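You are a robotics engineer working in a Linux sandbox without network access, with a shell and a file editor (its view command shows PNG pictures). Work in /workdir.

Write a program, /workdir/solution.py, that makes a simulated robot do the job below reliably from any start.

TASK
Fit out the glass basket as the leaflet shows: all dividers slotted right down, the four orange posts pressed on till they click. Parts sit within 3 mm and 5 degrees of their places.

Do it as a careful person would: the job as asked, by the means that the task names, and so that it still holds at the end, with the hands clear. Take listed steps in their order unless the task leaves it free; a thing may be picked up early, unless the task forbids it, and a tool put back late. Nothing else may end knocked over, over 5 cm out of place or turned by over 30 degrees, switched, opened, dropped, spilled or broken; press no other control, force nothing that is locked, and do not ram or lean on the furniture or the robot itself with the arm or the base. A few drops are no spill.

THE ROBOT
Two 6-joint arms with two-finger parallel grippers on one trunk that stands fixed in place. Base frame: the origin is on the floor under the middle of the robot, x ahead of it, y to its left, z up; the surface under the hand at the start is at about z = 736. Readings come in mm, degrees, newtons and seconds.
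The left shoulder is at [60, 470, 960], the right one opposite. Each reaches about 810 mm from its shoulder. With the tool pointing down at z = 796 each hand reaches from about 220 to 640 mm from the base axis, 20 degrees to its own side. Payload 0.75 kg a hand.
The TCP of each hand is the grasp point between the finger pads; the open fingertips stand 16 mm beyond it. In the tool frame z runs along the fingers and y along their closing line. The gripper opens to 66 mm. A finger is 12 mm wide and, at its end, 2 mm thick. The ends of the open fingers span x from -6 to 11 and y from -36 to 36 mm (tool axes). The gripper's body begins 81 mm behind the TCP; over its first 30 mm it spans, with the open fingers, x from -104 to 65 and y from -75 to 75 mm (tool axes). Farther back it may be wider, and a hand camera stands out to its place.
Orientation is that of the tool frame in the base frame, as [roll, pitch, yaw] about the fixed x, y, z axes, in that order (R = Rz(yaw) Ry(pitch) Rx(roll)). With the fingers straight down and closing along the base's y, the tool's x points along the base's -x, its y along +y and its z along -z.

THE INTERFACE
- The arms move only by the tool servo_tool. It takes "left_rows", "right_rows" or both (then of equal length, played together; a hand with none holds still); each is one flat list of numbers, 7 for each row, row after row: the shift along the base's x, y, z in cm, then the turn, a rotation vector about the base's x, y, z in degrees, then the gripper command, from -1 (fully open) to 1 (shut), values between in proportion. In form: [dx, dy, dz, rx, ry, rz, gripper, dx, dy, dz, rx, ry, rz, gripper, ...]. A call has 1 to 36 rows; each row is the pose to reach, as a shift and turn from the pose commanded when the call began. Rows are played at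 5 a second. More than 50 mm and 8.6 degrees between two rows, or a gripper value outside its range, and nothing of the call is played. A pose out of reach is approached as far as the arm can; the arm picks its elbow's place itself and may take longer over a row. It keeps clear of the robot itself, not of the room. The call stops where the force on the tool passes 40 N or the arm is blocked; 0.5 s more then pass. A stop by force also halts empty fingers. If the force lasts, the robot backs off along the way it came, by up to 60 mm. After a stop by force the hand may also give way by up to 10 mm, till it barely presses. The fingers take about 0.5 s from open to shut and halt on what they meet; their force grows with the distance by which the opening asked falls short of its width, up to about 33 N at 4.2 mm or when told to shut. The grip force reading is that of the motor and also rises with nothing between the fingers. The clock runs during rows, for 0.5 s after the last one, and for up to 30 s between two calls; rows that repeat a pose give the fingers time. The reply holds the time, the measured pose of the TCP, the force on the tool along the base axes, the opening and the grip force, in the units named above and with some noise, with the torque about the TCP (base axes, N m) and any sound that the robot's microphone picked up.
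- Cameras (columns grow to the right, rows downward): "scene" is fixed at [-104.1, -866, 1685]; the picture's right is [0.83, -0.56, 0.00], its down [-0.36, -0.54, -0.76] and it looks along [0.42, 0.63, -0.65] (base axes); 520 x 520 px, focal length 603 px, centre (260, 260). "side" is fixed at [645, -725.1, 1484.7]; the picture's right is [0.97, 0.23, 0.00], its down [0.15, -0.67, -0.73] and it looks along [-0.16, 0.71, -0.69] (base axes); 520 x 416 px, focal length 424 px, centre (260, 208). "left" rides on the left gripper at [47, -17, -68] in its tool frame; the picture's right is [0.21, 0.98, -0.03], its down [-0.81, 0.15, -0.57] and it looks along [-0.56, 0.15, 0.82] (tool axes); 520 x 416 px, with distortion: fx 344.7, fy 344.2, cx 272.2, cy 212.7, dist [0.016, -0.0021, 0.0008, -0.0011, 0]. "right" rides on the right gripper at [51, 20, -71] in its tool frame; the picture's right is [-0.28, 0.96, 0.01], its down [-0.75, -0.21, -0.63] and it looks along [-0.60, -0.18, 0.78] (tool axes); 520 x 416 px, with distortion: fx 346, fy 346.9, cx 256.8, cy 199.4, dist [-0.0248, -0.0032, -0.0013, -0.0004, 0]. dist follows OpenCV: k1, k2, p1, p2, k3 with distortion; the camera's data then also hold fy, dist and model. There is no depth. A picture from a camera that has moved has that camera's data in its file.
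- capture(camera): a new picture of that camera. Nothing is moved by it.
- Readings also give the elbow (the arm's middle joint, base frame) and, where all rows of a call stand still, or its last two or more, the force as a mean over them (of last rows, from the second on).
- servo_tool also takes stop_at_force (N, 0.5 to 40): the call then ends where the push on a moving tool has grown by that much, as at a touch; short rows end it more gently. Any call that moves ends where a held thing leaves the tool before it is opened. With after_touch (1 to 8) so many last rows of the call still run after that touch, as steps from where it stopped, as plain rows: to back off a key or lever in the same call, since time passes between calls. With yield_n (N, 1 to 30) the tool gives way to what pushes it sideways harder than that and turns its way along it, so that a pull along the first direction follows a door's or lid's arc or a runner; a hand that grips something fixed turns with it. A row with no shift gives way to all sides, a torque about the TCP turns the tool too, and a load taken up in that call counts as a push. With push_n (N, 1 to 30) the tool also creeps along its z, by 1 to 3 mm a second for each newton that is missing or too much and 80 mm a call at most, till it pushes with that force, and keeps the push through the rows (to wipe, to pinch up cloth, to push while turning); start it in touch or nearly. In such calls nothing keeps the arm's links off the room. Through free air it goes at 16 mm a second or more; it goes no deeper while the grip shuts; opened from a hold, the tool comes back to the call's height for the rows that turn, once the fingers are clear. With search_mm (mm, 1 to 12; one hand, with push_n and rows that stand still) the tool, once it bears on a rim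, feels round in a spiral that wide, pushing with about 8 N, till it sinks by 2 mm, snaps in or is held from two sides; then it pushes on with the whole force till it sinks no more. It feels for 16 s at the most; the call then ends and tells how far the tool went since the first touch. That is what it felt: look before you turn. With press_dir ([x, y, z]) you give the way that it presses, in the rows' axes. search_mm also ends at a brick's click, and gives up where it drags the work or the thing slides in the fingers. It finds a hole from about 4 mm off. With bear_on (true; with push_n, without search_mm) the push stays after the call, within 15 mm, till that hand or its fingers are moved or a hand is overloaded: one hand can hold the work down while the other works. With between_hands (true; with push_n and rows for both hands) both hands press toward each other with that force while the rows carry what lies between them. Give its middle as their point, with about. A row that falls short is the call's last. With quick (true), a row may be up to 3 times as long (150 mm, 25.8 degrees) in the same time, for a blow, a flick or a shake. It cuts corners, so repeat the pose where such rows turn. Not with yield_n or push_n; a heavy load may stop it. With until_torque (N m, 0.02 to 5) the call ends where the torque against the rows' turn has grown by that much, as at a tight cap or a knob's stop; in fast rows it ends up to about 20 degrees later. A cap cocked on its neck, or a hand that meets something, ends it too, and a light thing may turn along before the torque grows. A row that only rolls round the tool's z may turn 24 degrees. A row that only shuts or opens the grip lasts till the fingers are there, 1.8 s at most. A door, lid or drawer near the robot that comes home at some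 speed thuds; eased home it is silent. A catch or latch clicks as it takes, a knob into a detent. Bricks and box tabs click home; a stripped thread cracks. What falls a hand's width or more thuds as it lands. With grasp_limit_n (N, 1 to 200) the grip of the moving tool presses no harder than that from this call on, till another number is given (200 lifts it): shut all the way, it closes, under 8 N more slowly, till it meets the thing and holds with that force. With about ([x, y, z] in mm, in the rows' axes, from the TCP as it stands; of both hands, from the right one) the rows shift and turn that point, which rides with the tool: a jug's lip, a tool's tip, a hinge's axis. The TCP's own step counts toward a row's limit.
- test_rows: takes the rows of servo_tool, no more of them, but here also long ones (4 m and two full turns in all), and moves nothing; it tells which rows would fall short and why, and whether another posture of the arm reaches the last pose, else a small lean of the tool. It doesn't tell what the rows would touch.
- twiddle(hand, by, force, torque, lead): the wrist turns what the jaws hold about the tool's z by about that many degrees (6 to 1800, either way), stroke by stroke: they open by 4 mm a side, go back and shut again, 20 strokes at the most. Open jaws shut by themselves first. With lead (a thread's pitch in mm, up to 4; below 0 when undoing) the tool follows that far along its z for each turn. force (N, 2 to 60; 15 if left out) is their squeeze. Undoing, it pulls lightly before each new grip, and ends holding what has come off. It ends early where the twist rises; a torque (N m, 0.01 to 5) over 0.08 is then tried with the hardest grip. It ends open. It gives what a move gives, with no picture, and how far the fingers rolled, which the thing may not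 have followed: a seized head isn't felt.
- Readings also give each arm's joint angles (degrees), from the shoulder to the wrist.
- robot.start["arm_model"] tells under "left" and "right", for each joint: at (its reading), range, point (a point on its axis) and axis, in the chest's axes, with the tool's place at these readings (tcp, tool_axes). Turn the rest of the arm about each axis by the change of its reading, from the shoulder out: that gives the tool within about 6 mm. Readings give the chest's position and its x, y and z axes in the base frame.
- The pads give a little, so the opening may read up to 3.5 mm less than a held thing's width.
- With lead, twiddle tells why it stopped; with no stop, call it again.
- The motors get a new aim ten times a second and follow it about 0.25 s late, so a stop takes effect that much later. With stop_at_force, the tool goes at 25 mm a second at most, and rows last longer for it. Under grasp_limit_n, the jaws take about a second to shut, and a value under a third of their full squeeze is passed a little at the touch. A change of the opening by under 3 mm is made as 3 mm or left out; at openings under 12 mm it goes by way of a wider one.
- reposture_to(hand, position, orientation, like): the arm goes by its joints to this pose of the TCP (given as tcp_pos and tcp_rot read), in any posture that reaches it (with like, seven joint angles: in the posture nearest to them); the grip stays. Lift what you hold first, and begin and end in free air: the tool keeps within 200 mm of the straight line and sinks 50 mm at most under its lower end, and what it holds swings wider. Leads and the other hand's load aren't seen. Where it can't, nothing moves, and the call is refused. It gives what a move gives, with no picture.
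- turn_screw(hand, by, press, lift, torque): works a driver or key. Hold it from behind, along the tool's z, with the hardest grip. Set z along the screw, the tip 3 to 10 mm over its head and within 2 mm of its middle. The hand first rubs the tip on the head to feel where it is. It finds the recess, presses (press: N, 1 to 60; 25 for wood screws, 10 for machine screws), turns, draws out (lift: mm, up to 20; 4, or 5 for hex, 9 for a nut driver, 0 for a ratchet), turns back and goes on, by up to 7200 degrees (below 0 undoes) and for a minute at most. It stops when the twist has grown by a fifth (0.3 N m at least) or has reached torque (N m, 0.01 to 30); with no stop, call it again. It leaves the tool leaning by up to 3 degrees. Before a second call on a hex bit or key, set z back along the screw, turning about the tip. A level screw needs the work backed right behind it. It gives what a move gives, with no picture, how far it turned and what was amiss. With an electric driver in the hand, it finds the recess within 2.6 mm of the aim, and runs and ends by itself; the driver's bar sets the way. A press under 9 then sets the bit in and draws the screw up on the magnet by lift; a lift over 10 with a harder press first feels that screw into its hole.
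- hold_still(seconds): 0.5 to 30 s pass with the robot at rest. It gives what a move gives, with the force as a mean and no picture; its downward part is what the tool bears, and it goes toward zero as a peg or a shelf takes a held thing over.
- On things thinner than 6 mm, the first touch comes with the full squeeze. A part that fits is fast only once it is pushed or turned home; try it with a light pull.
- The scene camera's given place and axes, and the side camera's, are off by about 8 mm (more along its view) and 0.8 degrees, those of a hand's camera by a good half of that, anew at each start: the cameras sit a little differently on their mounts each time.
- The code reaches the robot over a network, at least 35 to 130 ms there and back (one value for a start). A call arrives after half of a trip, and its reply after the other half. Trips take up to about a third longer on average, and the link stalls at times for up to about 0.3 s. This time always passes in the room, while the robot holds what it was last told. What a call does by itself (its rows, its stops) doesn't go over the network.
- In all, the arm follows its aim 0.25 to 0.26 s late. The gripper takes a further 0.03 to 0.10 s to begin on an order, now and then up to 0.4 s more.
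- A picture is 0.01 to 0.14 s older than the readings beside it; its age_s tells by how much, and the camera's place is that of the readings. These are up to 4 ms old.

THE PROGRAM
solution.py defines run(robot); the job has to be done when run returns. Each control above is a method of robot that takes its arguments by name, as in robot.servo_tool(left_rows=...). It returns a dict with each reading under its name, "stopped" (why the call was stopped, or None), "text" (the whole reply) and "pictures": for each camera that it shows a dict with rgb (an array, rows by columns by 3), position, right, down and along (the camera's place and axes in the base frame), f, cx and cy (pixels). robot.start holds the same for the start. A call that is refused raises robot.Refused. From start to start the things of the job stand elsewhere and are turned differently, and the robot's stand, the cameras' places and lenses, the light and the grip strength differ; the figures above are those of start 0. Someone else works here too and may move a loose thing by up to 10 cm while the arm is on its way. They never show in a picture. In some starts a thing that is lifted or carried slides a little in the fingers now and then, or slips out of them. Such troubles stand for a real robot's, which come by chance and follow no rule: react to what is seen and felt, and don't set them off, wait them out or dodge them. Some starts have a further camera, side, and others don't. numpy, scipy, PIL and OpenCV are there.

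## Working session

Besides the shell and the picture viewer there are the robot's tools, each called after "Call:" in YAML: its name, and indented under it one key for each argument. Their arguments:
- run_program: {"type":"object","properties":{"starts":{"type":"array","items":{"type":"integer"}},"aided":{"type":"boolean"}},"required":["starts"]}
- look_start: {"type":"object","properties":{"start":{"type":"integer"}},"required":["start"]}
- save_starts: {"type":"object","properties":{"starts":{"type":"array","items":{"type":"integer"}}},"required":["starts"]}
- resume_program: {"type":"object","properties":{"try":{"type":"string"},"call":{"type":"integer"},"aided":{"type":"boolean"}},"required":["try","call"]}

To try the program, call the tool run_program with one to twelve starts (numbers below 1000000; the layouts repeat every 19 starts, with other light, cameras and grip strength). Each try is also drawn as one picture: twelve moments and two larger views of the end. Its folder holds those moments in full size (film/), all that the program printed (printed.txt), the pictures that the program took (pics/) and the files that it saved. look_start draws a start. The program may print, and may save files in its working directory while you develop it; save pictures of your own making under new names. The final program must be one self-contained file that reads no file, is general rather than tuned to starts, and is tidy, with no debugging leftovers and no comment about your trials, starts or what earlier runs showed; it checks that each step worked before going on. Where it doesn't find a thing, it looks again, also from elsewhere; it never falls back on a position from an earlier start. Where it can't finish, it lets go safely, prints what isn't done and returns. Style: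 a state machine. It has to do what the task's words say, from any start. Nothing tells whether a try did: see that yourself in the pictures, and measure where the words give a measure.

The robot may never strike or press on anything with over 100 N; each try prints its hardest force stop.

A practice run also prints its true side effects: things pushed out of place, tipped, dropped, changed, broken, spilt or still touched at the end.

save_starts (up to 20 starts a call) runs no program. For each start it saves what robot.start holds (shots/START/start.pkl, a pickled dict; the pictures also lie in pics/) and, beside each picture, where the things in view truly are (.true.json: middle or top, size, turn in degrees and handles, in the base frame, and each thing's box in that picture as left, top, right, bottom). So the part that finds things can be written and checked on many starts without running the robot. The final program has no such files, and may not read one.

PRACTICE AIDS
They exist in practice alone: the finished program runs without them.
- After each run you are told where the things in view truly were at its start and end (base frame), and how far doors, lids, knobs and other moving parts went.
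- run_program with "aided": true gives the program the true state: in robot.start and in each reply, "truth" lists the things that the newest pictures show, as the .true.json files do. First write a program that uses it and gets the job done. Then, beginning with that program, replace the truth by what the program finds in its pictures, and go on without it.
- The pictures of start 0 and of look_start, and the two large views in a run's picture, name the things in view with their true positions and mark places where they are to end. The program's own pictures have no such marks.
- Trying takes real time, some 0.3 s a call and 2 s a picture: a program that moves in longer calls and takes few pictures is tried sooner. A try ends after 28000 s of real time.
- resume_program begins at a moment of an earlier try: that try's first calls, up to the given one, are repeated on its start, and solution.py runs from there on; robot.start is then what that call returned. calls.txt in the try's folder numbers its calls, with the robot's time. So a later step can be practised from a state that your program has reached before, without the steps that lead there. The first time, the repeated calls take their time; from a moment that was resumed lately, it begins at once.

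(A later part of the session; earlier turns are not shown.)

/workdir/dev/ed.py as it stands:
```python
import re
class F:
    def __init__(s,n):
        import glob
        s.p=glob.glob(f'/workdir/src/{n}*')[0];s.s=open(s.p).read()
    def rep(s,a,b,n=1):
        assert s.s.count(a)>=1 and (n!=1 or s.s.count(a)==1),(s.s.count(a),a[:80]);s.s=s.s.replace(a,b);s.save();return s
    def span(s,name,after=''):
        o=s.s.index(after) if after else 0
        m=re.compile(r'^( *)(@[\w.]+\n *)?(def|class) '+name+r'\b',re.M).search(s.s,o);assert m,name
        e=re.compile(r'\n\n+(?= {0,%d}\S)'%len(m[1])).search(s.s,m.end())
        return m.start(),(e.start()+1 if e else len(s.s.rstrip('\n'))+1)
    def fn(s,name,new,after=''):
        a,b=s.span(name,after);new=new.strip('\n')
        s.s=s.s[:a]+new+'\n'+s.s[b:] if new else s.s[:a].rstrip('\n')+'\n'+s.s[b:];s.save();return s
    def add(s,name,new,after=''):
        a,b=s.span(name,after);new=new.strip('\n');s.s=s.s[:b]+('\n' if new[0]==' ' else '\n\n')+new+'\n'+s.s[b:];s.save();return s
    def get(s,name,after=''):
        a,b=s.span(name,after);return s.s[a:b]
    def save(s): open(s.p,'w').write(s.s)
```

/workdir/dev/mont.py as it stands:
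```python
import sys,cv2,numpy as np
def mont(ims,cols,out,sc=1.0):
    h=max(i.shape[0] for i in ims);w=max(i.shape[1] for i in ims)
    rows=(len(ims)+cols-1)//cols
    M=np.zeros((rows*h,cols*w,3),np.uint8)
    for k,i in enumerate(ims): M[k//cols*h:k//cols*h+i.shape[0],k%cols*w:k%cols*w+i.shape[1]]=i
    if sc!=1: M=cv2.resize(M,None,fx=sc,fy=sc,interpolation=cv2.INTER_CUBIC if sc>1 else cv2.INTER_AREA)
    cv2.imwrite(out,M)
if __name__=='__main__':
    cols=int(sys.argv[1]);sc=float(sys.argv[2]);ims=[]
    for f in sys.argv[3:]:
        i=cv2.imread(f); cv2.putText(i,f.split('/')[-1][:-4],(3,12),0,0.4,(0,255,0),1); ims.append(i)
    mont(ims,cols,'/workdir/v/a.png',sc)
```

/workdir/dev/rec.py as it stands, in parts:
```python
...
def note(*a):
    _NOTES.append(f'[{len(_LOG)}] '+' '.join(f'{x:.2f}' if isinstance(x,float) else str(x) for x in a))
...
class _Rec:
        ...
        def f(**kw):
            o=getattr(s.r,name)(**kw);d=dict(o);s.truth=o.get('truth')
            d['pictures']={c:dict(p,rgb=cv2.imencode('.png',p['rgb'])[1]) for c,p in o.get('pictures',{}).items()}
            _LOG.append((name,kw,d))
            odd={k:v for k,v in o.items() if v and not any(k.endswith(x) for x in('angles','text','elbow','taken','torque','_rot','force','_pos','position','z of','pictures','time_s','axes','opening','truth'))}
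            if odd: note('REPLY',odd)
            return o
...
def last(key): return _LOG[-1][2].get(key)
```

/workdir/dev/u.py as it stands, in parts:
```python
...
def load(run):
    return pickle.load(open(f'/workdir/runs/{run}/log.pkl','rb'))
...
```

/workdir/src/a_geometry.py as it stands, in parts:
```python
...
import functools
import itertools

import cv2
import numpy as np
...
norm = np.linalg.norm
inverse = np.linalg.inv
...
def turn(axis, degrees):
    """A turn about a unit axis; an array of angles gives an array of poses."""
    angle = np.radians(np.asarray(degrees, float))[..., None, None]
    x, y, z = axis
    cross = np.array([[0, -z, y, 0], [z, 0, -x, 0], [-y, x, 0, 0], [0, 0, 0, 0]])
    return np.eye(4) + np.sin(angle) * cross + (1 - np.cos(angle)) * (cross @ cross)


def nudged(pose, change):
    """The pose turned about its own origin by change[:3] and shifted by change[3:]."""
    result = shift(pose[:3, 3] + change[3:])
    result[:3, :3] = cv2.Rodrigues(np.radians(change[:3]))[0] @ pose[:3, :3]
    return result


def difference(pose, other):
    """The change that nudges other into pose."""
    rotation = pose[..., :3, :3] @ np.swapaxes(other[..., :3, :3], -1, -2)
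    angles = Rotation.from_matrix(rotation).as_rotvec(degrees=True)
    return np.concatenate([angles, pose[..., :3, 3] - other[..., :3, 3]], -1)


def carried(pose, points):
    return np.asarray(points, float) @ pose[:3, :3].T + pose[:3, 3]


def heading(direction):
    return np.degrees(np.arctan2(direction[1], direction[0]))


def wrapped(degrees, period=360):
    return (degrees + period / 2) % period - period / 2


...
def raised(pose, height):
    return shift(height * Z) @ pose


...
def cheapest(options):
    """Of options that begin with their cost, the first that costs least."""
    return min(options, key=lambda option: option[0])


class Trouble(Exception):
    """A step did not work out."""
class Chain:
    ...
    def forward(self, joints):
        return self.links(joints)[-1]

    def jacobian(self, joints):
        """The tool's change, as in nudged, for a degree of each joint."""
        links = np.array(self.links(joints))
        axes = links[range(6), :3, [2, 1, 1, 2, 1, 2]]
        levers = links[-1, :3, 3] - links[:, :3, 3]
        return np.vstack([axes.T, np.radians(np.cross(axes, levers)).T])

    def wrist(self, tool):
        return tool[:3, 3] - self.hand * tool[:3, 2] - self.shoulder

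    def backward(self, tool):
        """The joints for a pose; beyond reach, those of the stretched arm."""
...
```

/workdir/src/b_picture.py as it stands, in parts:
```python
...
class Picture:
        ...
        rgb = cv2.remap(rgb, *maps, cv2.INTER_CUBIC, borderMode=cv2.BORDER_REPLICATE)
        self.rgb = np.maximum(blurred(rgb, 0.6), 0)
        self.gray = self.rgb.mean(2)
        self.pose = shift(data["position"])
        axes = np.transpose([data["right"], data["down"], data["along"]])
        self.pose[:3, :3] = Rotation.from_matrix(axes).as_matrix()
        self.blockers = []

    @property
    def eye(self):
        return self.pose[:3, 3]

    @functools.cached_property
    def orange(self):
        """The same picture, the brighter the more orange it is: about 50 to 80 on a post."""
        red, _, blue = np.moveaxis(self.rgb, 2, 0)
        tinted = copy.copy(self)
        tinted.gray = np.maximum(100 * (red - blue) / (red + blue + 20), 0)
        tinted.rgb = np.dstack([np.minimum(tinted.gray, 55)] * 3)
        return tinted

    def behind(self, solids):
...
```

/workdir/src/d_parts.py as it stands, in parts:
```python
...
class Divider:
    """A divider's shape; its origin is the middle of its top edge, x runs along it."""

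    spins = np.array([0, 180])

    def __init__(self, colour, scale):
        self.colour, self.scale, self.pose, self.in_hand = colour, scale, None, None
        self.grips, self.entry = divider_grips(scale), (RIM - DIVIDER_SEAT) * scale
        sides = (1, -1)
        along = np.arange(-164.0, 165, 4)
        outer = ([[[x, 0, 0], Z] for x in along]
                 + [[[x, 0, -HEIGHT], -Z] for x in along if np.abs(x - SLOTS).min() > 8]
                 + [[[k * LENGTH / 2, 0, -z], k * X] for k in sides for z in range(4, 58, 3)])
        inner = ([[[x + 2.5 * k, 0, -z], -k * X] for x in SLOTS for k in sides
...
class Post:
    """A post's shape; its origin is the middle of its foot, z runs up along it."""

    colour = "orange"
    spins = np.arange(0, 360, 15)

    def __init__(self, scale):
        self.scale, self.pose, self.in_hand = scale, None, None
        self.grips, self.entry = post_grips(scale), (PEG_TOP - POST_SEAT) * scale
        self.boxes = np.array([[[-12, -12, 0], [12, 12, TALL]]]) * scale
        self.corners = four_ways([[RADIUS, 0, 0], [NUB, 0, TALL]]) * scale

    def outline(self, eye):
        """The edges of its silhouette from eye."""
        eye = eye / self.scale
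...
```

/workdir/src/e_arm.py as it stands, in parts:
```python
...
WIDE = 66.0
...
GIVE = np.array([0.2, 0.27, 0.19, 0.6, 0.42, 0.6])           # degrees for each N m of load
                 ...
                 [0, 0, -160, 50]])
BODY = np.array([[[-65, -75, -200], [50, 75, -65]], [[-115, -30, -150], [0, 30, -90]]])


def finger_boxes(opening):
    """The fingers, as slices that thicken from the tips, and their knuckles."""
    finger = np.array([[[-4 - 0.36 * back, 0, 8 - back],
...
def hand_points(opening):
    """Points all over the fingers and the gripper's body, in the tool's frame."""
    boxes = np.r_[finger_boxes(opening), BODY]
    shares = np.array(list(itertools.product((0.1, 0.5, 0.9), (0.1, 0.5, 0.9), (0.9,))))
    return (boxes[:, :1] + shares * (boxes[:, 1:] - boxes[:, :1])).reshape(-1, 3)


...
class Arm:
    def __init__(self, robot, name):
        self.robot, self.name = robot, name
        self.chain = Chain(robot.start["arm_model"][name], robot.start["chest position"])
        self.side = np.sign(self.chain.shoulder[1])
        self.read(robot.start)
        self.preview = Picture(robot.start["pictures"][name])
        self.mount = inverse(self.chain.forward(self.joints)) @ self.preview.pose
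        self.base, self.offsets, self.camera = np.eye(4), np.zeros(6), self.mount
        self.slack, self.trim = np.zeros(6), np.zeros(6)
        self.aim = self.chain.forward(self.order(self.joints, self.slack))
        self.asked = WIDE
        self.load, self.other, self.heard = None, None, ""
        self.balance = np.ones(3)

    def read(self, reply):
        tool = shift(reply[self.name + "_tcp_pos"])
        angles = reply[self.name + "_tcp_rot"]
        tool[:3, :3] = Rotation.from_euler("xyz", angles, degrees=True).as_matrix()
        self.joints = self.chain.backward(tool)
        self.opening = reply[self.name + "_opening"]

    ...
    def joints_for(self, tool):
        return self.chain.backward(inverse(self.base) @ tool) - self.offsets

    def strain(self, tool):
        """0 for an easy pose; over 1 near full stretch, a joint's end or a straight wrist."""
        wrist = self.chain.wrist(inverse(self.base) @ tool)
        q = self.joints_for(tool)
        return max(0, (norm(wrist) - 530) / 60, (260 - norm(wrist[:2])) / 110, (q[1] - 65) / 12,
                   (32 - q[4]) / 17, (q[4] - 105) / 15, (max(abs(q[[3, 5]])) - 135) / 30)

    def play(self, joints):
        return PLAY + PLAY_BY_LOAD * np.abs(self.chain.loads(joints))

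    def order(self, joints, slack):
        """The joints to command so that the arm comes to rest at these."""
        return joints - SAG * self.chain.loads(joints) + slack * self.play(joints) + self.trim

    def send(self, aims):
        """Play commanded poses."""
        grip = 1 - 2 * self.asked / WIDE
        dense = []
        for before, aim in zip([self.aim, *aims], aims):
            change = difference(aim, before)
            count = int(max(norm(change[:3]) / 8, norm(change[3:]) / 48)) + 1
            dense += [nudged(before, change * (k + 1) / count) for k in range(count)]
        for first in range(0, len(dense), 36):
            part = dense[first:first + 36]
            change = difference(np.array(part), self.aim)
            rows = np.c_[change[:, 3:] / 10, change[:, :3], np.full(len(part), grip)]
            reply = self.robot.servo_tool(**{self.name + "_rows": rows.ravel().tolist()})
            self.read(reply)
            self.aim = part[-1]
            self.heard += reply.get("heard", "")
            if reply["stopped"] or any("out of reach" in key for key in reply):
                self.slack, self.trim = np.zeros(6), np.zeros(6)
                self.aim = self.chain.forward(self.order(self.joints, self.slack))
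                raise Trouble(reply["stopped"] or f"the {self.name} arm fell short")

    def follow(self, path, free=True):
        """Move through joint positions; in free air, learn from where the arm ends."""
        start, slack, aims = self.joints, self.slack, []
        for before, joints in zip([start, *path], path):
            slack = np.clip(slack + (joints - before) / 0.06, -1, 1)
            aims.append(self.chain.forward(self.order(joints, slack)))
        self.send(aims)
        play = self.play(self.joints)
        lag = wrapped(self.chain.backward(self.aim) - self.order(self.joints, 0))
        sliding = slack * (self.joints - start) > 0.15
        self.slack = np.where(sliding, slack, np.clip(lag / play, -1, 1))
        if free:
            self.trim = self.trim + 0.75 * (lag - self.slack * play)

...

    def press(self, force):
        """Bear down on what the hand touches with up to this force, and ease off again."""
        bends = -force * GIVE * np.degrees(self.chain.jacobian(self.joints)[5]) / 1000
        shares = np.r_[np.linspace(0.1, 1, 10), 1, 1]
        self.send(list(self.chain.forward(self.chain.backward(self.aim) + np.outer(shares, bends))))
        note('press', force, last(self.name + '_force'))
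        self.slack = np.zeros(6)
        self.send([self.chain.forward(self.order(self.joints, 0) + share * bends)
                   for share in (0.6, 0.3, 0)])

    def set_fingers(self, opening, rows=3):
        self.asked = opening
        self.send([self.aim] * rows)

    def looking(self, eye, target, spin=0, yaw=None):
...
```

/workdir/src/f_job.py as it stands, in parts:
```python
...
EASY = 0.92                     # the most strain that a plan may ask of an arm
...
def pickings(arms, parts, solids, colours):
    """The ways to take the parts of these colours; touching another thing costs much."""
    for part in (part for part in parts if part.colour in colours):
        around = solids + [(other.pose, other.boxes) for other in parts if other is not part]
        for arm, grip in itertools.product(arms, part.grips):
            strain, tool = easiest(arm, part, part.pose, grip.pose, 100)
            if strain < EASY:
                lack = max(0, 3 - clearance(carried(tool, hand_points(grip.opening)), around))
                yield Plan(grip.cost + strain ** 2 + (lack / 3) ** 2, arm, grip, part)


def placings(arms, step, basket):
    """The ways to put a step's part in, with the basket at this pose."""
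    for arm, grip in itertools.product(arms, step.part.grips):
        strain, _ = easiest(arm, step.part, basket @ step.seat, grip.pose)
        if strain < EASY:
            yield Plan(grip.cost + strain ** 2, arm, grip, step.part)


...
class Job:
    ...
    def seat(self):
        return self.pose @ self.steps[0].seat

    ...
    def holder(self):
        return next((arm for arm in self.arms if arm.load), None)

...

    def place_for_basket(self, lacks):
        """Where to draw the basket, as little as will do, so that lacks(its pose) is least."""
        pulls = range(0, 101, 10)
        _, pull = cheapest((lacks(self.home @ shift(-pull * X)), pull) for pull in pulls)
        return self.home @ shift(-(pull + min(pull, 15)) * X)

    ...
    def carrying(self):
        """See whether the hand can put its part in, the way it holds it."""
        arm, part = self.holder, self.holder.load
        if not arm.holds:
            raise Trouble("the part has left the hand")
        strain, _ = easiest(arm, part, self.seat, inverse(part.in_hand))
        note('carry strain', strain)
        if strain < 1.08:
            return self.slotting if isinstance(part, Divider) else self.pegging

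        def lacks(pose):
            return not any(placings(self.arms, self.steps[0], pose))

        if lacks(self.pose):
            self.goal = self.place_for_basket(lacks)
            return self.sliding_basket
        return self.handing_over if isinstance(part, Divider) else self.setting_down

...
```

Call:
run_program:
  starts: [24,28,34,36]

```text
start 24: the program ran to its end; ended at 804 s after 483 calls; force stops 0; side effects: none; picture: runs/015_start24/film.png
truly, at the start (base frame, mm): beige glass basket middle [432.0, 110.0, 783.0], turned -163.0 degrees; grey divider middle [361.0, 484.0, 775.0], turned -159.0 degrees; blue divider middle [486.0, -155.0, 775.0], turned -164.0 degrees; grey divider middle [370.0, 452.0, 775.0], turned -161.0 degrees; blue divider middle [500.0, -204.0, 775.0], turned -164.0 degrees; grey divider middle [386.0, 404.0, 775.0], turned -161.0 degrees; blue divider middle [522.0, -264.0, 775.0], turned -168.0 degrees; grey divider middle [403.0, 357.0, 775.0], turned -161.0 degrees; blue divider middle [528.0, -300.0, 775.0], turned -172.0 degrees; orange stacking post middle [268.0, 390.0, 769.0], turned 39.0 degrees; orange stacking post middle [395.0, -260.0, 769.0], turned 32.0 degrees; orange stacking post middle [488.0, 467.0, 769.0], turned -69.0 degrees; orange stacking post middle [590.0, -203.0, 769.0], turned 41.0 degrees; black drain tray middle [378.0, 428.0, 755.0], turned -71.0 degrees; black drain tray middle [507.0, -228.0, 755.0], turned -74.0 degrees; leaflet middle [788.0, 237.0, 873.0], turned -84.0 degrees
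truly, at the end (base frame, mm): beige glass basket middle [481.0, -181.0, 814.0], turned -110.0 degrees; grey divider middle [392.0, -150.0, 806.0], turned -110.0 degrees; blue divider middle [470.0, -210.0, 815.0], turned -20.0 degrees; grey divider middle [451.0, -171.0, 809.0], turned -110.0 degrees; blue divider middle [449.0, -268.0, 824.0], turned -20.0 degrees; grey divider middle [510.0, -192.0, 811.0], turned -110.0 degrees; blue divider middle [491.0, -153.0, 805.0], turned -20.0 degrees; grey divider middle [569.0, -212.0, 813.0], turned -110.0 degrees; blue divider middle [512.0, -95.0, 795.0], turned -20.0 degrees; orange stacking post middle [673.0, -84.0, 844.0], turned -26.0 degrees; orange stacking post middle [407.0, -287.0, 769.0], turned 35.0 degrees; orange stacking post middle [391.0, 16.0, 833.0], turned -2.0 degrees; orange stacking post middle [290.0, -263.0, 881.0], turned 102.0 degrees; black drain tray middle [378.0, 427.0, 755.0], turned -71.0 degrees; black drain tray middle [518.0, -250.0, 755.0], turned -71.0 degrees; new white cartridge middle [628.0, -374.0, 780.0], turned -77.0 degrees
pegging: the right arm fell short
recovering: stopped in row 20 (right hand): the held thing left the tool; the commanded pose is now the measured one
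recovering: the basket is not in sight
recovering: the basket is not in sight
recovering: the basket is not in sight
recovering: the basket is not in sight
recovering: the basket is not in sight
Not done: near left post
Not done: near right post

start 28: the program ran to its end; ended at 696 s after 382 calls; force stops 0; side effects: none; picture: runs/015_start28/film.png
truly, at the start (base frame, mm): beige glass basket middle [419.0, 140.0, 775.0], turned -82.0 degrees; grey divider middle [380.0, 539.0, 766.0], turned -179.0 degrees; blue divider middle [507.0, -118.0, 766.0], turned 178.0 degrees; grey divider middle [381.0, 487.0, 766.0], turned -179.0 degrees; blue divider middle [505.0, -170.0, 766.0], turned 178.0 degrees; grey divider middle [382.0, 436.0, 766.0], turned -179.0 degrees; blue divider middle [504.0, -221.0, 766.0], turned 178.0 degrees; grey divider middle [383.0, 385.0, 766.0], turned -179.0 degrees; blue divider middle [502.0, -272.0, 766.0], turned 178.0 degrees; orange stacking post middle [262.0, 459.0, 761.0], turned -11.0 degrees; orange stacking post middle [376.0, -190.0, 761.0], turned 74.0 degrees; orange stacking post middle [500.0, 464.0, 761.0], turned 60.0 degrees; orange stacking post middle [623.0, -199.0, 761.0], turned -74.0 degrees; black drain tray middle [381.0, 462.0, 746.0], turned -89.0 degrees; black drain tray middle [505.0, -195.0, 746.0], turned -92.0 degrees
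truly, at the end (base frame, mm): beige glass basket middle [416.0, 141.0, 775.0], turned -83.0 degrees; grey divider middle [404.0, 236.0, 770.0], turned -173.0 degrees; blue divider middle [385.0, 137.0, 770.0], turned -83.0 degrees; grey divider middle [412.0, 172.0, 770.0], turned -173.0 degrees; blue divider middle [511.0, 152.0, 770.0], turned -83.0 degrees; grey divider middle [420.0, 109.0, 770.0], turned -173.0 degrees; blue divider middle [322.0, 129.0, 770.0], turned -83.0 degrees; grey divider middle [429.0, 46.0, 770.0], turned -173.0 degrees; blue divider middle [448.0, 145.0, 770.0], turned -83.0 degrees; orange stacking post middle [244.0, 273.0, 825.0], turned 87.0 degrees; orange stacking post middle [284.0, -31.0, 825.0], turned 125.0 degrees; orange stacking post middle [548.0, 312.0, 825.0], turned -8.0 degrees; orange stacking post middle [588.0, 9.0, 825.0], turned -81.0 degrees; black drain tray middle [381.0, 461.0, 746.0], turned -89.0 degrees; black drain tray middle [505.0, -195.0, 746.0], turned -92.0 degrees; new white cartridge middle [589.0, -400.0, 771.0], turned -82.0 degrees

start 34: the program ran to its end; ended at 739 s after 449 calls; force stops 0; side effects: none; picture: runs/015_start34/film.png
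truly, at the start (base frame, mm): beige glass basket middle [477.0, 148.0, 780.0], turned -80.0 degrees; grey divider middle [371.0, 530.0, 772.0], turned -178.0 degrees; blue divider middle [512.0, -128.0, 772.0], turned -164.0 degrees; grey divider middle [381.0, 477.0, 772.0], turned -170.0 degrees; blue divider middle [535.0, -196.0, 772.0], turned -166.0 degrees; grey divider middle [390.0, 425.0, 772.0], turned -170.0 degrees; blue divider middle [548.0, -248.0, 772.0], turned -166.0 degrees; grey divider middle [401.0, 359.0, 772.0], turned -169.0 degrees; blue divider middle [564.0, -316.0, 772.0], turned -170.0 degrees; orange stacking post middle [264.0, 428.0, 766.0], turned 106.0 degrees; orange stacking post middle [421.0, -253.0, 766.0], turned 144.0 degrees; orange stacking post middle [493.0, 470.0, 766.0], turned -28.0 degrees; orange stacking post middle [662.0, -191.0, 766.0], turned 34.0 degrees; black drain tray middle [541.0, -222.0, 750.0], turned -76.0 degrees; black drain tray middle [385.0, 451.0, 750.0], turned -80.0 degrees
truly, at the end (base frame, mm): beige glass basket middle [471.0, 146.0, 780.0], turned -80.0 degrees; grey divider middle [454.0, 244.0, 776.0], turned -170.0 degrees; blue divider middle [373.0, 128.0, 776.0], turned -80.0 degrees; grey divider middle [465.0, 179.0, 776.0], turned -170.0 degrees; blue divider middle [439.0, 140.0, 776.0], turned -80.0 degrees; grey divider middle [477.0, 113.0, 776.0], turned -170.0 degrees; blue divider middle [504.0, 151.0, 776.0], turned -80.0 degrees; grey divider middle [489.0, 48.0, 776.0], turned -170.0 degrees; blue divider middle [570.0, 163.0, 776.0], turned -80.0 degrees; orange stacking post middle [285.0, 275.0, 832.0], turned 42.0 degrees; orange stacking post middle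 [342.0, -40.0, 832.0], turned -141.0 degrees; orange stacking post middle [600.0, 332.0, 832.0], turned -19.0 degrees; orange stacking post middle [657.0, 18.0, 832.0], turned 74.0 degrees; black drain tray middle [385.0, 451.0, 750.0], turned -80.0 degrees; black drain tray middle [542.0, -223.0, 750.0], turned -75.0 degrees; new white cartridge middle [687.0, -347.0, 775.0], turned -77.0 degrees

start 36: the program ran to its end; ended at 682 s after 403 calls; force stops 0; side effects: none; picture: runs/015_start36/film.png
truly, at the start (base frame, mm): beige glass basket middle [452.0, -24.0, 785.0], turned -85.0 degrees; grey divider middle [459.0, 433.0, 777.0], turned -171.0 degrees; blue divider middle [486.0, -285.0, 777.0], turned -167.0 degrees; grey divider middle [465.0, 408.0, 777.0], turned -171.0 degrees; blue divider middle [492.0, -336.0, 777.0], turned -171.0 degrees; grey divider middle [472.0, 344.0, 777.0], turned -171.0 degrees; blue divider middle [506.0, -399.0, 777.0], turned -171.0 degrees; grey divider middle [480.0, 293.0, 777.0], turned 19.0 degrees; blue divider middle [514.0, -449.0, 777.0], turned -171.0 degrees; orange stacking post middle [346.0, 358.0, 771.0], turned 27.0 degrees; orange stacking post middle [386.0, -391.0, 771.0], turned -25.0 degrees; orange stacking post middle [584.0, 387.0, 771.0], turned 95.0 degrees; orange stacking post middle [618.0, -356.0, 771.0], turned -148.0 degrees; black drain tray middle [502.0, -374.0, 756.0], turned -81.0 degrees
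truly, at the end (base frame, mm): beige glass basket middle [449.0, -23.0, 785.0], turned -86.0 degrees; grey divider middle [441.0, 72.0, 781.0], turned -176.0 degrees; blue divider middle [543.0, -14.0, 781.0], turned -85.0 degrees; grey divider middle [446.0, 9.0, 781.0], turned -176.0 degrees; blue divider middle [355.0, -30.0, 781.0], turned -86.0 degrees; grey divider middle [452.0, -54.0, 781.0], turned -176.0 degrees; blue divider middle [418.0, -24.0, 781.0], turned -85.0 degrees; grey divider middle [456.0, -116.0, 781.0], turned -176.0 degrees; blue divider middle [480.0, -19.0, 781.0], turned -85.0 degrees; orange stacking post middle [286.0, 117.0, 834.0], turned 16.0 degrees; orange stacking post middle [310.0, -185.0, 834.0], turned -93.0 degrees; orange stacking post middle [588.0, 140.0, 834.0], turned 114.0 degrees; orange stacking post middle [611.0, -162.0, 834.0], turned -158.0 degrees; black drain tray middle [468.0, 369.0, 756.0], turned -81.0 degrees; black drain tray middle [502.0, -374.0, 756.0], turned -81.0 degrees; new white cartridge middle [599.0, -511.0, 782.0], turned -86.0 degrees
```

```bash
cd /workdir && grep -n -A60 "==== near left" runs/015_start24/notes.txt | cut -c1-260 | head -40; cat st.py; python3 st.py 015 | cut -c1-200 | head -50
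```

```text
197:[355] ==== near left post
198-[355] plan 1.92 right [-0.49  0.   27.65] 50.00 [ 587.97 -205.63  747.19]
199-[359] post followed 0.88 [ 0.    0.   -0.    0.37 -0.23  0.02]
200-[361] at part [ 0.06  0.02  0.26 -0.09  0.55  0.91]
201-[362] shut 18.80 [-0.12 -0.09 -0.07  0.34 -0.32  0.43]
202-[364] carry strain 0.51
203-[369] in fingers 0.56 1 [ 0.06  0.1  -0.   -0.4   0.35 -0.09]
204-[369] basket [-0.27 -0.48  0.84]
205-[372] over peg [-0.03  0.09  0.18  0.16  0.16  0.87]
206-[375] in fingers 0.88 1 [ 0.    0.72  0.   -0.34  0.07  0.04]
207-[375] basket [-0.03  0.18  0.04]
208-[375] entry [1.43 1.02] -1.39 -1.31
209-[376] REPLY {'right hand out of reach, approached as far as the arm can': "row 9 (row 9: the arm would meet the robot's body; short by 4.0 mm and 0.0 degrees)", 'heard': 'snap'}
210-[376] TROUBLE pegging the right arm fell short 
211-[381] REPLY {'stopped': 'stopped in row 20 (right hand): the held thing left the tool; the commanded pose is now the measured one', 'heard': 'thud', 'stopped in row 20 (right hand)': 'the held thing left the tool; the commanded pose is now the measured one
212-[381] TROUBLE recovering stopped in row 20 (right hand): the held thing left the tool; the commanded pose is now the measured one 
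213-[402] is_at True [(3081, 0.03), (3107, 0.03)]
214-[402] TROUBLE recovering the basket is not in sight 
215-[422] is_at True [(2981, 0.03), (3132, 0.03)]
216-[422] TROUBLE recovering the basket is not in sight 
217-[442] is_at True [(2751, 0.03), (3167, 0.03)]
218-[442] TROUBLE recovering the basket is not in sight 
219-[462] is_at True [(3190, 0.03), (3122, 0.03)]
220-[462] TROUBLE recovering the basket is not in sight 
221-[482] is_at True [(2797, 0.03), (3147, 0.03)]
222-[482] TROUBLE recovering the basket is not in sight 
223-[483] real 814.82 cpu 53.25
# odd events in the notes of runs
import glob,re,sys,numpy as np
for f in sorted(glob.glob(f'runs/{sys.argv[1]}*/notes.txt')):
    L=open(f).read().split('\n');print('==',f[5:-10],'snaps',sum('snap' in l for l in L))
    for i,l in enumerate(L):
        v=[float(x) for x in re.findall(r'-?\d+\.\d*',l)];o=0
        if '] entry' in l and (max(v[:2])>3.3 or v[3]>0): o=1
        if '] basket' in l and max(map(abs,v))>3.5: o=1
        if 'TROUBLE' in l or 'Error' in l or ('REPLY' in l and "{'heard': 'snap'}" not in l) or 'is_at' in l: o=1
        if 'followed' in l and (v[0]<0.6 or max(map(abs,v[1:]))>3 or ('divider' in l and int(l.split()[-1])>7)): o=1
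        if '] seated' in l and (v[0]<0.66 or abs(v[1])>1.8): o=1
        if '] in fingers' in l and (max(map(abs,v[-3:]))>9 or abs(v[-5])>6 or v[0]<0.5): o=1
        if '] press 44' in l or '] press 52' in l: o=1
        if '] found' in l and l.count(',')!=11: o=1
        if '] cal' in l and (max(v[5:])>1.5 or len(v)<20): o=1
        if '] carry strain' in l and v and 0.97<v[0]<1.08: o=1
        if o: print('  ',re.sub(' +',' ',l)[:140])
== 015_start24 snaps 3
   [133] in fingers 0.49 5 [ 0.09 0.01 0.08 0.07 -0.14 -0.86]
   [376] REPLY {'right hand out of reach, approached as far as the arm can': "row 9 (row 9: the arm would meet the robot's body; short by 4.0 m
   [376] TROUBLE pegging the right arm fell short 
   [381] REPLY {'stopped': 'stopped in row 20 (right hand): the held thing left the tool; the commanded pose is now the measured one', 'heard':
   [381] TROUBLE recovering stopped in row 20 (right hand): the held thing left the tool; the commanded pose is now the measured one 
   [402] is_at True [(3081, 0.03), (3107, 0.03)]
   [402] TROUBLE recovering the basket is not in sight 
   [422] is_at True [(2981, 0.03), (3132, 0.03)]
   [422] TROUBLE recovering the basket is not in sight 
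   [442] is_at True [(2751, 0.03), (3167, 0.03)]
   [442] TROUBLE recovering the basket is not in sight 
   [462] is_at True [(3190, 0.03), (3122, 0.03)]
   [462] TROUBLE recovering the basket is not in sight 
   [482] is_at True [(2797, 0.03), (3147, 0.03)]
   [482] TROUBLE recovering the basket is not in sight 
== 015_start28 snaps 4
== 015_start34 snaps 4
== 015_start36 snaps 4
   [126] in fingers 0.40 5 [-0.12 0.58 -0.01 1.56 -0.43 -0.55]
   [259] divider followed 0.55 [-0. -0. -0.1 -0.05 0.25 0. ] 1
```

```bash
cd /workdir && cat > t20.py <<'E'
exec(open('dev/u.py').read())
st,L,K=load('015_start24')
class R: start=st
a=Arm(R,'right');aim=a.aim
for n,(name,kw,o) in enumerate(L[:381],1):
    if 'right_rows' in kw:
        rows=np.array(kw['right_rows']).reshape(-1,7);aims=[nudged(aim,np.r_[r[3:6],r[:3]*10]) for r in rows];aim=aims[-1]
        if n>=372:
            print(n,len(rows),aim[:3,3],o['right_tcp_pos'],o['right_tcp_rot'],o['right_force'],o['time_s'])
        if n==376:
            for k,A in enumerate(aims,1):
                P=carried(A,hand_points(20));i=np.argmin(np.maximum(P[:,0]-165,P[:,2]-833))
                print('   ',k,A[:3,3],np.degrees(np.arccos(-A[2,2])),P[i],hand_points(20)[i],a.chain.wrist(A)+a.chain.shoulder)
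            print(o['text'][-600:])
E
python3 t20.py; python3 - <<'E'
import sys;sys.path.insert(0,'/workdir/dev')
import cv2,glob
from mont import mont
fs=sorted(glob.glob('/workdir/runs/015_start24/film/*'));print([f.split('/')[-1] for f in fs])
E
```

```text
372 1 [252.48 217.53 904.33] [247.0, 209.6, 858.4] [177.4, 50.9, -91.9] [1.5, 3.4, -2.9] 631.2
373 3 [249.44 212.54 854.32] [248.3, 211.0, 851.0] [177.3, 51.5, -92.4] [-0.8, -3.1, 5.1] 632.4
376 12 [241.47 193.85 788.69] [247.5, 209.2, 839.0] [177.4, 50.5, -92.3] [-3.2, -8.3, 20.2] 635.1
    1 [248.74 210.95 847.65] 51.2002112669746 [189.43 125.58 868.61] [ 38.5  60.  -78.5] [252.6   55.26 972.86]
    2 [248.02 209.29 840.99] 50.57006926431361 [188.9  124.08 863.1 ] [ 38.5  60.  -78.5] [252.51  55.01 967.91]
    3 [247.27 207.57 834.36] 49.941059980559494 [188.35 122.53 857.6 ] [ 38.5  60.  -78.5] [252.4   54.72 962.97]
    4 [246.51 205.8  827.76] 49.3132298715928 [187.79 120.93 852.14] [ 38.5  60.  -78.5] [252.28  54.38 958.03]
    5 [245.72 203.96 821.18] 48.686627679188355 [187.2  119.28 846.69] [ 38.5  60.  -78.5] [252.14  54.   953.1 ]
    6 [244.92 202.06 814.63] 48.06130456835353 [186.6  117.59 841.27] [ 38.5  60.  -78.5] [251.99  53.58 948.18]
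    7 [244.09 200.09 808.1 ] 47.437314274083576 [185.98 115.85 835.87] [ 38.5  60.  -78.5] [251.82  53.12 943.26]
    8 [243.24 198.07 801.61] 46.81471325823843 [185.35 114.06 830.5 ] [ 38.5  60.  -78.5] [251.63  52.62 938.36]
    9 [242.36 195.99 795.14] 46.19356087729816 [184.7  112.22 825.15] [ 38.5  60.  -78.5] [251.43  52.07 933.46]
    10 [241.47 193.85 788.69] 45.57391956181362 [184.03 110.33 819.83] [ 38.5  60.  -78.5] [251.22  51.48 928.57]
    11 [241.47 193.85 788.69] 45.57391956181362 [184.03 110.33 819.83] [ 38.5  60.  -78.5] [251.22  51.48 928.57]
    12 [241.47 193.85 788.69] 45.57391956181362 [184.03 110.33 819.83] [ 38.5  60.  -78.5] [251.22  51.48 928.57]
.5, 209.2, 839.0]
right_tcp_rot: [177.4, 50.5, -92.3]
right_force: [-3.2, -8.3, 20.2]
right_wrist_torque: [0.21, -0.08, -0.12]
right_opening: 18.8
right_grip_force: 31.5
right_joint angles: [70.1, 55.6, 0.0, 56.7, 41.4, 24.8, -50.3]
right_elbow: [156.0, -206.0, 1080.2]
right hand out of reach, approached as far as the arm can: row 9 (row 9: the arm would meet the robot's body; short by 4.0 mm and 0.0 degrees)
right joints allow a turn about the tool's z of: [130.0, 0.0]
chest position: [-0.1, -0.0, 959.9]
chest axes: [[1.0, 0.0, 0.0002], [0.0, 1.0, 0.0001], [-0.0002, -0.0001, 1.0]]
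heard: snap
378 3 [241.47 193.85 788.69] [247.5, 209.1, 838.9] [177.1, 50.4, -92.6] [-5.1, -7.7, 20.8] 637.6
380 5 [238.12 193.29 882.15] [237.4, 188.9, 838.9] [175.3, 43.7, -92.4] [5.6, 13.5, -8.2] 644.4
381 20 [ 340.15 -276.56  973.33] [341.7, -270.8, 970.0] [174.3, 3.9, -169.5] [-1.1, -0.5, -1.3] 649.5
['00_0s.png', '01_31s.png', '02_79s.png', '03_106s.png', '04_140s.png', '05_198s.png', '06_245s.png', '07_344s.png', '08_428s.png', '09_528s.png', '10_727s.png', '11_804s.png']
```

```bash
cd /workdir && python3 - <<'E'
import sys;sys.path.insert(0,'/workdir/dev')
import cv2,glob
from mont import mont
fs=sorted(glob.glob('/workdir/runs/015_start24/film/*'))
mont([cv2.imread(f) for f in (fs[0],fs[9],fs[11])],3,'v/a.png',1.0)
E
```

```text
(no output)
```

View /workdir/v/a.png

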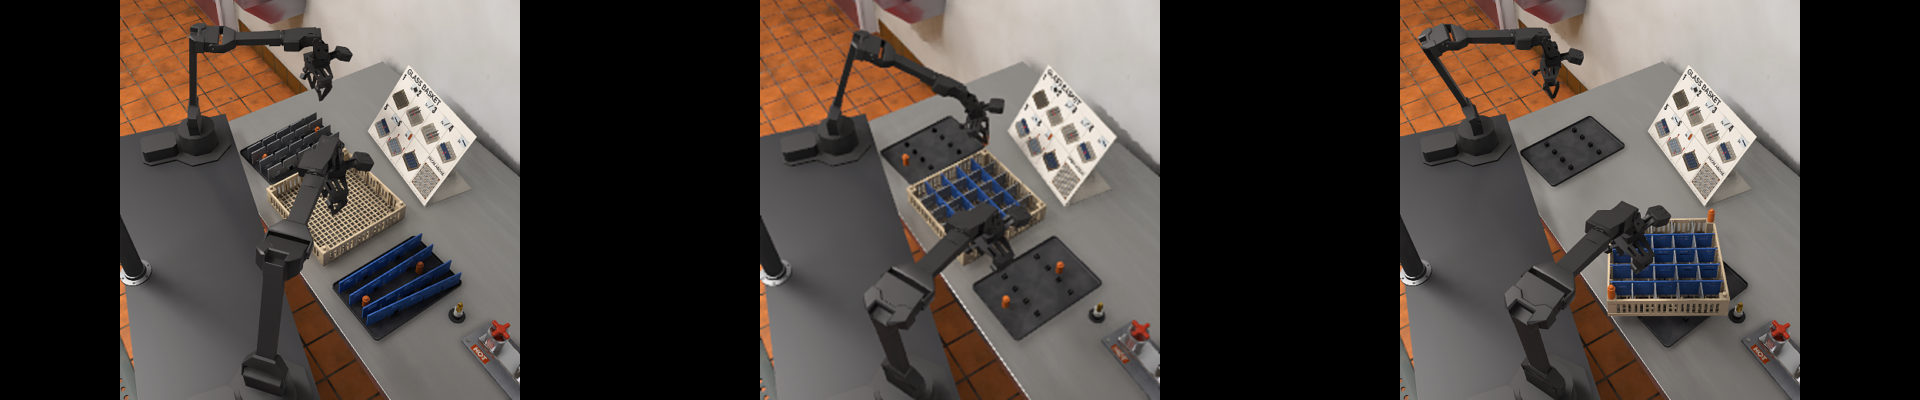

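```bash
cd /workdir && grep -h "seated" runs/015_start{28,34,36}/notes.txt | cut -c1-110 | awk 'NR%12>8||NR%12==0||NR%12==3'; grep -h "post followed\|press" runs/015_*/notes.txt | cut -c1-60 | tr '\n' ';' | cut -c1-1800; cat t11.py
```

```text
[131] seated 0.82 -0.02 [123, 134]
[298] seated 0.96 -0.09 [0.96 0.96] [0.2  0.19]
[323] seated 0.96 0.27 [0.96 0.96] [ 0.06 -0.35]
[353] seated 0.96 -0.48 [0.96 0.96] [0.4  0.42]
[380] seated 0.96 -0.64 [0.96 0.96] [0.19 0.01]
[132] seated 0.82 -0.15 [106, 134]
[341] seated 0.96 0.23 [0.96 0.96] [ 0.09 -0.17]
[371] seated 0.96 0.14 [0.96 0.96] [ 0.62 -0.46]
[420] seated 0.96 0.27 [0.96 0.96] [-0.36 -0.11]
[447] seated 0.96 0.13 [0.96 0.95] [ 0.01 -0.38]
[136] seated 0.86 0.09 [112, 134]
[311] seated 0.96 0.82 [0.96 0.96] [-0.46 -0.06]
[338] seated 0.96 0.48 [0.96 0.96] [-0.  -0.1]
[367] seated 0.96 0.36 [0.96 0.96] [-0.02  0.27]
[401] seated 0.96 1.30 [0.94 0.96] [-0.79  0.22]
[303] post followed 0.96 [-0.   -0.    0.   -0.2  -0.2  -0.0;[320] press 22 [8.0, -3.5, 19.2];[330] post followed 0.95 [ 0.   -0.   -0.    0.22 -0.06 -0.0;[349] press 22 [0.2, -0.8, 18.4];[359] post followed 0.88 [ 0.    0.   -0.    0.37 -0.23  0.0;[277] post followed 0.96 [ 0.   -0.   -0.    0.26 -0.22  0. ;[292] press 22 [8.5, -0.9, 25.7];[302] post followed 0.96 [ 0.   -0.   -0.    0.04 -0.06 -0.0;[317] press 22 [4.6, 3.5, 21.3];[327] post followed 0.96 [-0.   -0.    0.   -0.08  0.02 -0.0;[343] press 22 [3.6, -5.3, 10.0];[347] press 34 [-1.6, 0.5, 25.0];[357] post followed 0.96 [-0.   -0.    0.   -0.16 -0.26 -0.0;[374] press 22 [2.4, 5.5, 21.1];[319] post followed 0.96 [-0.   -0.    0.   -0.39 -0.39 -0.0;[335] press 22 [6.4, -1.5, 18.6];[345] post followed 0.96 [ 0.    0.   -0.    0.01 -0.26  0.0;[365] press 22 [-4.0, -5.2, 21.4];[391] post followed 0.96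 [ 0.   -0.   -0.   -0.48  0.09  0.0;[410] press 22 [4.7, -5.1, 11.7];[414] press 34 [5.6, -3.1, 18.8];[424] post followed 0.96 [ 0.   -0.   -0.   -0.11 -0.32 -0. ;[441] press 22 [3.9, 5.3, 19.3];[284] post followed 0.96 [ 0.   -0.    0.   -0.29 -0.39  0.0;[305] press 22 [4.2, -2.7, 21.5];[315] post followed 0.96 [-0.    0.   -0.   -0.02  0.05  0.0;[332] press 22 [9.5, 5.1, 23.5];[342] post followed 0.96 [-0.   -0.    0.   -0.14 -0.01 -0.0;[361] press 22 [4.7, -5.1, 19.7];[371] post followed 0.96 [ 0.   -0.   -0.   -0.28  0.07 -0.0;[391] press 22 [5.2, 5.0, 14.9];[395] press 34 [3.1, 3.5, 23.7];
exec(open('dev/u.py').read())
for s in map(int,sys.argv[1:]) if sys.argv[1:] else range(19):
    T=layout(s);b=[t for t in T if 'basket' in t['name']][0];k=b['size'][0]/354.6;z=b['foot_top_z'][0]
    J=Job(Fake(s));J.pose=J.table=shift([*b['centre'][:2],z])@turn(Z,wrapped(b['yaw'],90));J.basket=Basket(k);J.steps=leaflet_steps(k)
    P=[]
    for t in T:
        if 'divider' in t['name']: p=Divider(t['name'][:4],k);p.pose=shift([*t['centre'][:2],z+65*k])@turn(Z,wrapped(t['yaw'],180));P.append(p)
        if 'post' in t['name']: p=Post(k);p.pose=shift([*t['centre'][:2],z+4]);P.append(p)
    J.parts=P;note=lambda *a:0;out=f'{s:2d} ';t0=time.time()
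    while 1:
        try: st=J.choosing()
        except Trouble as e: out+=' !!!';J.steps.pop(0);continue
        if st==J.finishing: break
        if st==J.sliding_basket:
            J.pose=J.goal;J.drawn=J.goal[:3,3]-J.table[:3,3];out+=f' <{norm(J.drawn):.0f}>'
            continue
        c,arm,g,part=J.plan;G=g.pose;P.remove(part)
        strain,_=easiest(arm,part,J.seat,G,70);_,tool=easiest(arm,part,part.pose,G,100)
        cl=clearance(carried(tool,hand_points(g.opening)),[(o.pose,o.boxes) for o in P]+J.basket.solids(J.pose))
        lean=np.degrees(np.arcsin(G[0,2]))
        out+=f" {arm.name[0]}{'*' if G[0,3]<-100 else ''}{lean:.0f}{'^' if -12<G[2,3]-abs(lean)/7<-10 else ''}{'H' if strain>1.08 else ''}{'(%.0f)'%cl if cl<3 else ''}";J.step_done()
    print(out,'%.0fs'%(time.time()-t0),flush=True)
```

```bash
cd /workdir && cp -r src v/src_015 && cat > p1.py <<'E'
exec(open('dev/ed.py').read())
F('a').rep("import itertools\n","import itertools\nimport re\n")
e=F('e')
e.rep('''BODY = np.array([[[-65, -75, -200], [50, 75, -65]], [[-115, -30, -150], [0, 30, -90]]])
''','''BODY = np.array([[[-65, -75, -200], [50, 75, -65]], [[-115, -30, -150], [0, 30, -90]]])
OUTPOSTS = np.array([[x, k * y, z] for k in (1, -1)
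                     for x, y, z in ((15, 75, -75), (-15, 75, -75), (-110, 25, -100))])
TRUNK_EDGE = np.array([165, 833])       # x and z of the front edge of the robot's own platform
''')
e.rep('''        self.asked = WIDE
        self.load, self.other, self.heard = None, None, ""
''','''        self.asked, self.adrift = WIDE, False       # adrift: the aim is known only roughly
        self.load, self.other, self.heard = None, None, ""
''')
e.fn('strain','''
    def strain(self, tool):
        """0 for an easy pose; over 1 near a joint's end, a straight arm or wrist, or the trunk."""
        wrist = self.chain.wrist(inverse(self.base) @ tool)
        q = self.joints_for(tool)
        room = (carried(tool, OUTPOSTS)[:, ::2] - TRUNK_EDGE).max(1).min()
        return max(0, (norm(wrist) - 530) / 60, (260 - norm(wrist[:2])) / 110, (q[1] - 65) / 12,
                   (32 - q[4]) / 17, (q[4] - 105) / 15, (max(abs(q[[3, 5]])) - 135) / 30,
                   (55 - room) / 50)
''')
e.rep('''            self.aim = part[-1]
            self.heard += reply.get("heard", "")
            if reply["stopped"] or any("out of reach" in key for key in reply):
                self.slack, self.trim = np.zeros(6), np.zeros(6)
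                self.aim = self.chain.forward(self.order(self.joints, self.slack))
                raise Trouble(reply["stopped"] or f"the {self.name} arm fell short")
''','''            self.aim = part[-1]
            self.heard += reply.get("heard", "")
            short = re.search(r"out of reach.*?row (\\d+)", reply["text"])
            if reply["stopped"] or short:
                self.aim = self.resting if reply["stopped"] else part[int(short[1]) - 1]
                self.adrift = True
                raise Trouble(reply["stopped"] or f"the {self.name} arm fell short")
''')
e.add('holds','''
    @property
    def resting(self):
        """The aim that keeps the arm where it is."""
        return self.chain.forward(self.order(self.joints, 0))
''')
e.rep('''        self.aim = self.chain.forward(self.order(self.joints, self.slack))
        self.asked,''','''        self.aim = self.resting
        self.asked,''')
e.rep('''        self.send(aims)
        play =''','''        self.send(aims)
        if free and self.adrift:
            self.aim, self.adrift = self.chain.forward(self.order(self.joints, slack)), False
        play =''')
e.fn('press','''
    def press(self, force):
        """Bear down on what the hand touches with up to this force, and ease off again."""
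        bends = -force * GIVE * np.degrees(self.chain.jacobian(self.joints)[5]) / 1000
        shares = np.r_[np.linspace(0.1, 1, 10), 1, 1]
        self.send(list(self.chain.forward(self.chain.backward(self.aim) + np.outer(shares, bends))))
        note('press', force, last(self.name + '_force'))
        self.ease_off()

    def ease_off(self):
        change = difference(self.resting, self.aim)
        self.slack = np.zeros(6)
        self.send([nudged(self.aim, share * change) for share in (0.4, 0.7, 1)])
''')
f=F('f')
f.fn('easiest','''
def easiest(arm, part, pose, hold, heights=(0, 100)):
    """The strain and the tool's pose for a hold on a part, which may be turned as it fits."""
    options = []
    for spin in turn(Z, part.spins):
        tool = pose @ spin @ hold
        outward = wrapped(heading(-tool[:3, 0]) - heading(tool[:3, 3] - arm.chain.shoulder))
        if abs(outward) < 125:
            strain = max(arm.strain(raised(tool, height)) for height in heights)
            options.append((strain ** 2 + (strain > EASY) + abs(outward) / 200, strain, tool))
    return cheapest(options)[1:]
''')
f.rep("part.pose, grip.pose, 100)","part.pose, grip.pose)",2)
f.rep("basket @ step.seat, grip.pose)","basket @ step.seat, grip.pose, step.part.stroke)")
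f.rep("easiest(arm, part, self.seat, inverse(part.in_hand))","self.approach()",3)
f.rep('''    def place_for_basket(''','''    def approach(self):
        """The strain and the tool's pose with which the part in the hand is put in its seat."""
        arm, part = self.holder, self.holder.load
        return easiest(arm, part, self.seat, inverse(part.in_hand), part.stroke)

    def place_for_basket(''')
d=F('d')
d.rep("    spins = np.array([0, 180])\n","    spins = np.array([0, 180])\n    stroke = (0, 70)            # the heights over its seat between which the hand is aimed\n")
d.rep("    spins = np.arange(0, 360, 15)\n","    spins = np.arange(0, 360, 15)\n    stroke = (-50, 70)\n")
E
python3 p1.py && sed -i 's/J.seat,G,70)/J.seat,G,part.stroke)/; s/part.pose,G,100)/part.pose,G)/' t11.py && (python3 t11.py 0 1 2 3 4 5 6 7 8 > /tmp/a.txt & python3 t11.py 9 10 11 12 13 14 15 16 17 18 > /tmp/b.txt; wait; cat /tmp/a.txt /tmp/b.txt); grep -h "out of reach" runs/0{0,1}*/notes.txt | cut -c1-250 | head
```

```text
 0  l10 l15 r25 r15 <65> r15 r15 l15 l*35 l35 r40 <0> l25 r25 6s
 1  l15 l15 l*15 r15 l15 r10 r35 r35 <55> l50 r25 <0> l25 r25 6s
 2  l0 l5 l35H l35H r15 r15 r25 r15H l25 r45 l25 r25 2s
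 3  l15 l15 l*15 l20H <55> r10 r15 r35 r*35 l50 r40 <0> l25 r25 6s
 4  l5 l10 r15 r10 r10 r15 l5 l35 l25 r35 l25 r25 2s
 5  l0 l0 l5 l35 r15(3) r25 r15H r15H <35> l25 r45 <0> l25 r25 6s
 6  l0 l0 l5 l*25 r10 r15 r35 r5H l25 r45 l20 r25 2s
 7  l5 l10 l15 l35H r10 r10 r20 r5H l25 r40 l25 r25 2s
 8  l0 l0 l5 l35 r25 r35 r*35 r15H l35 r45 l25 r25 2s
 9  l0 l0 l0 l0 r20 r35 r*35 r30H l25 r50 l25 r25 2s
10  l15 l15 l20 l20H <35> r10 r15 r35 r*35 l45 r45 <0> l25 r25 6s
11  l0 l5 l*35 l35H r10 r10 r*35 r5H <20> l25 r45 <0> l25 r25 6s
12  l5 l5 l35 l35H r15 r15 r15H r15H l25 r45 l25 r25 2s
13  l20 l*35 r5 r5 l25 r10 r5 l20H <55> l50 r25 <0> l25 r25 6s
14  l5 l10 r15 r10 r5 l5 r35 l*35 l35 r35 l25 r25 2s
15  l0 l0 l0 l35 r25 r15H r15H r15H <85> l25 r45 <0> l25 r25 6s
16  l15 l35 r15 r15 r10 r15 l35 l*35 l40 r50 l25 r25 2s
17  l5^(2) l10 l*35 l35H r10 r10 r10 r*15 l30 r35 l25 r25 2s
18  l5(2) l10 l*30 l35H r10 r10 r15 r10H l25 r40 l25 r25 2s
[376] REPLY {'right hand out of reach, approached as far as the arm can': "row 9 (row 9: the arm would meet the robot's body; short by 4.0 mm and 0.0 degrees)", 'heard': 'snap'}
```

```bash
cd /workdir && grep -h -A5 "slide basket" runs/015_start34/notes.txt | cut -c1-140; grep -h "seated" runs/01[15]*/notes.txt | grep -v '\[0\.' | awk '{print $3,$4}' | sort -n | awk '{a[NR]=$1;b[NR]=$2}END{print a[1],a[2],a[3],a[4],a[int(NR/10)],a[int(NR/2)],NR}'
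```

```text
[299] slide basket [  0.     0.     0.   -64.02 -11.27  -0.  ] left 0.00
[305] basket [ 0.1  -0.49 -0.03]
[309] wall 6.70
[315] basket [ 0.16 -1.11  1.32]
[315] off goal [0.   0.   0.76 4.71 4.08 0.  ]
[315] ==== far left post
--
[371] slide basket [ 0.    0.    0.   58.82  7.16  0.  ] left 0.00
[377] basket [ 0.17  0.02 -0.69]
[381] wall 6.70
[387] basket [ 0.15  0.36 -1.22]
[387] off goal [-0.    0.   -0.01 -5.48 -3.15 -0.  ]
[387] ==== near left post
0.66 0.66 0.66 0.70 0.73 0.84 128
```

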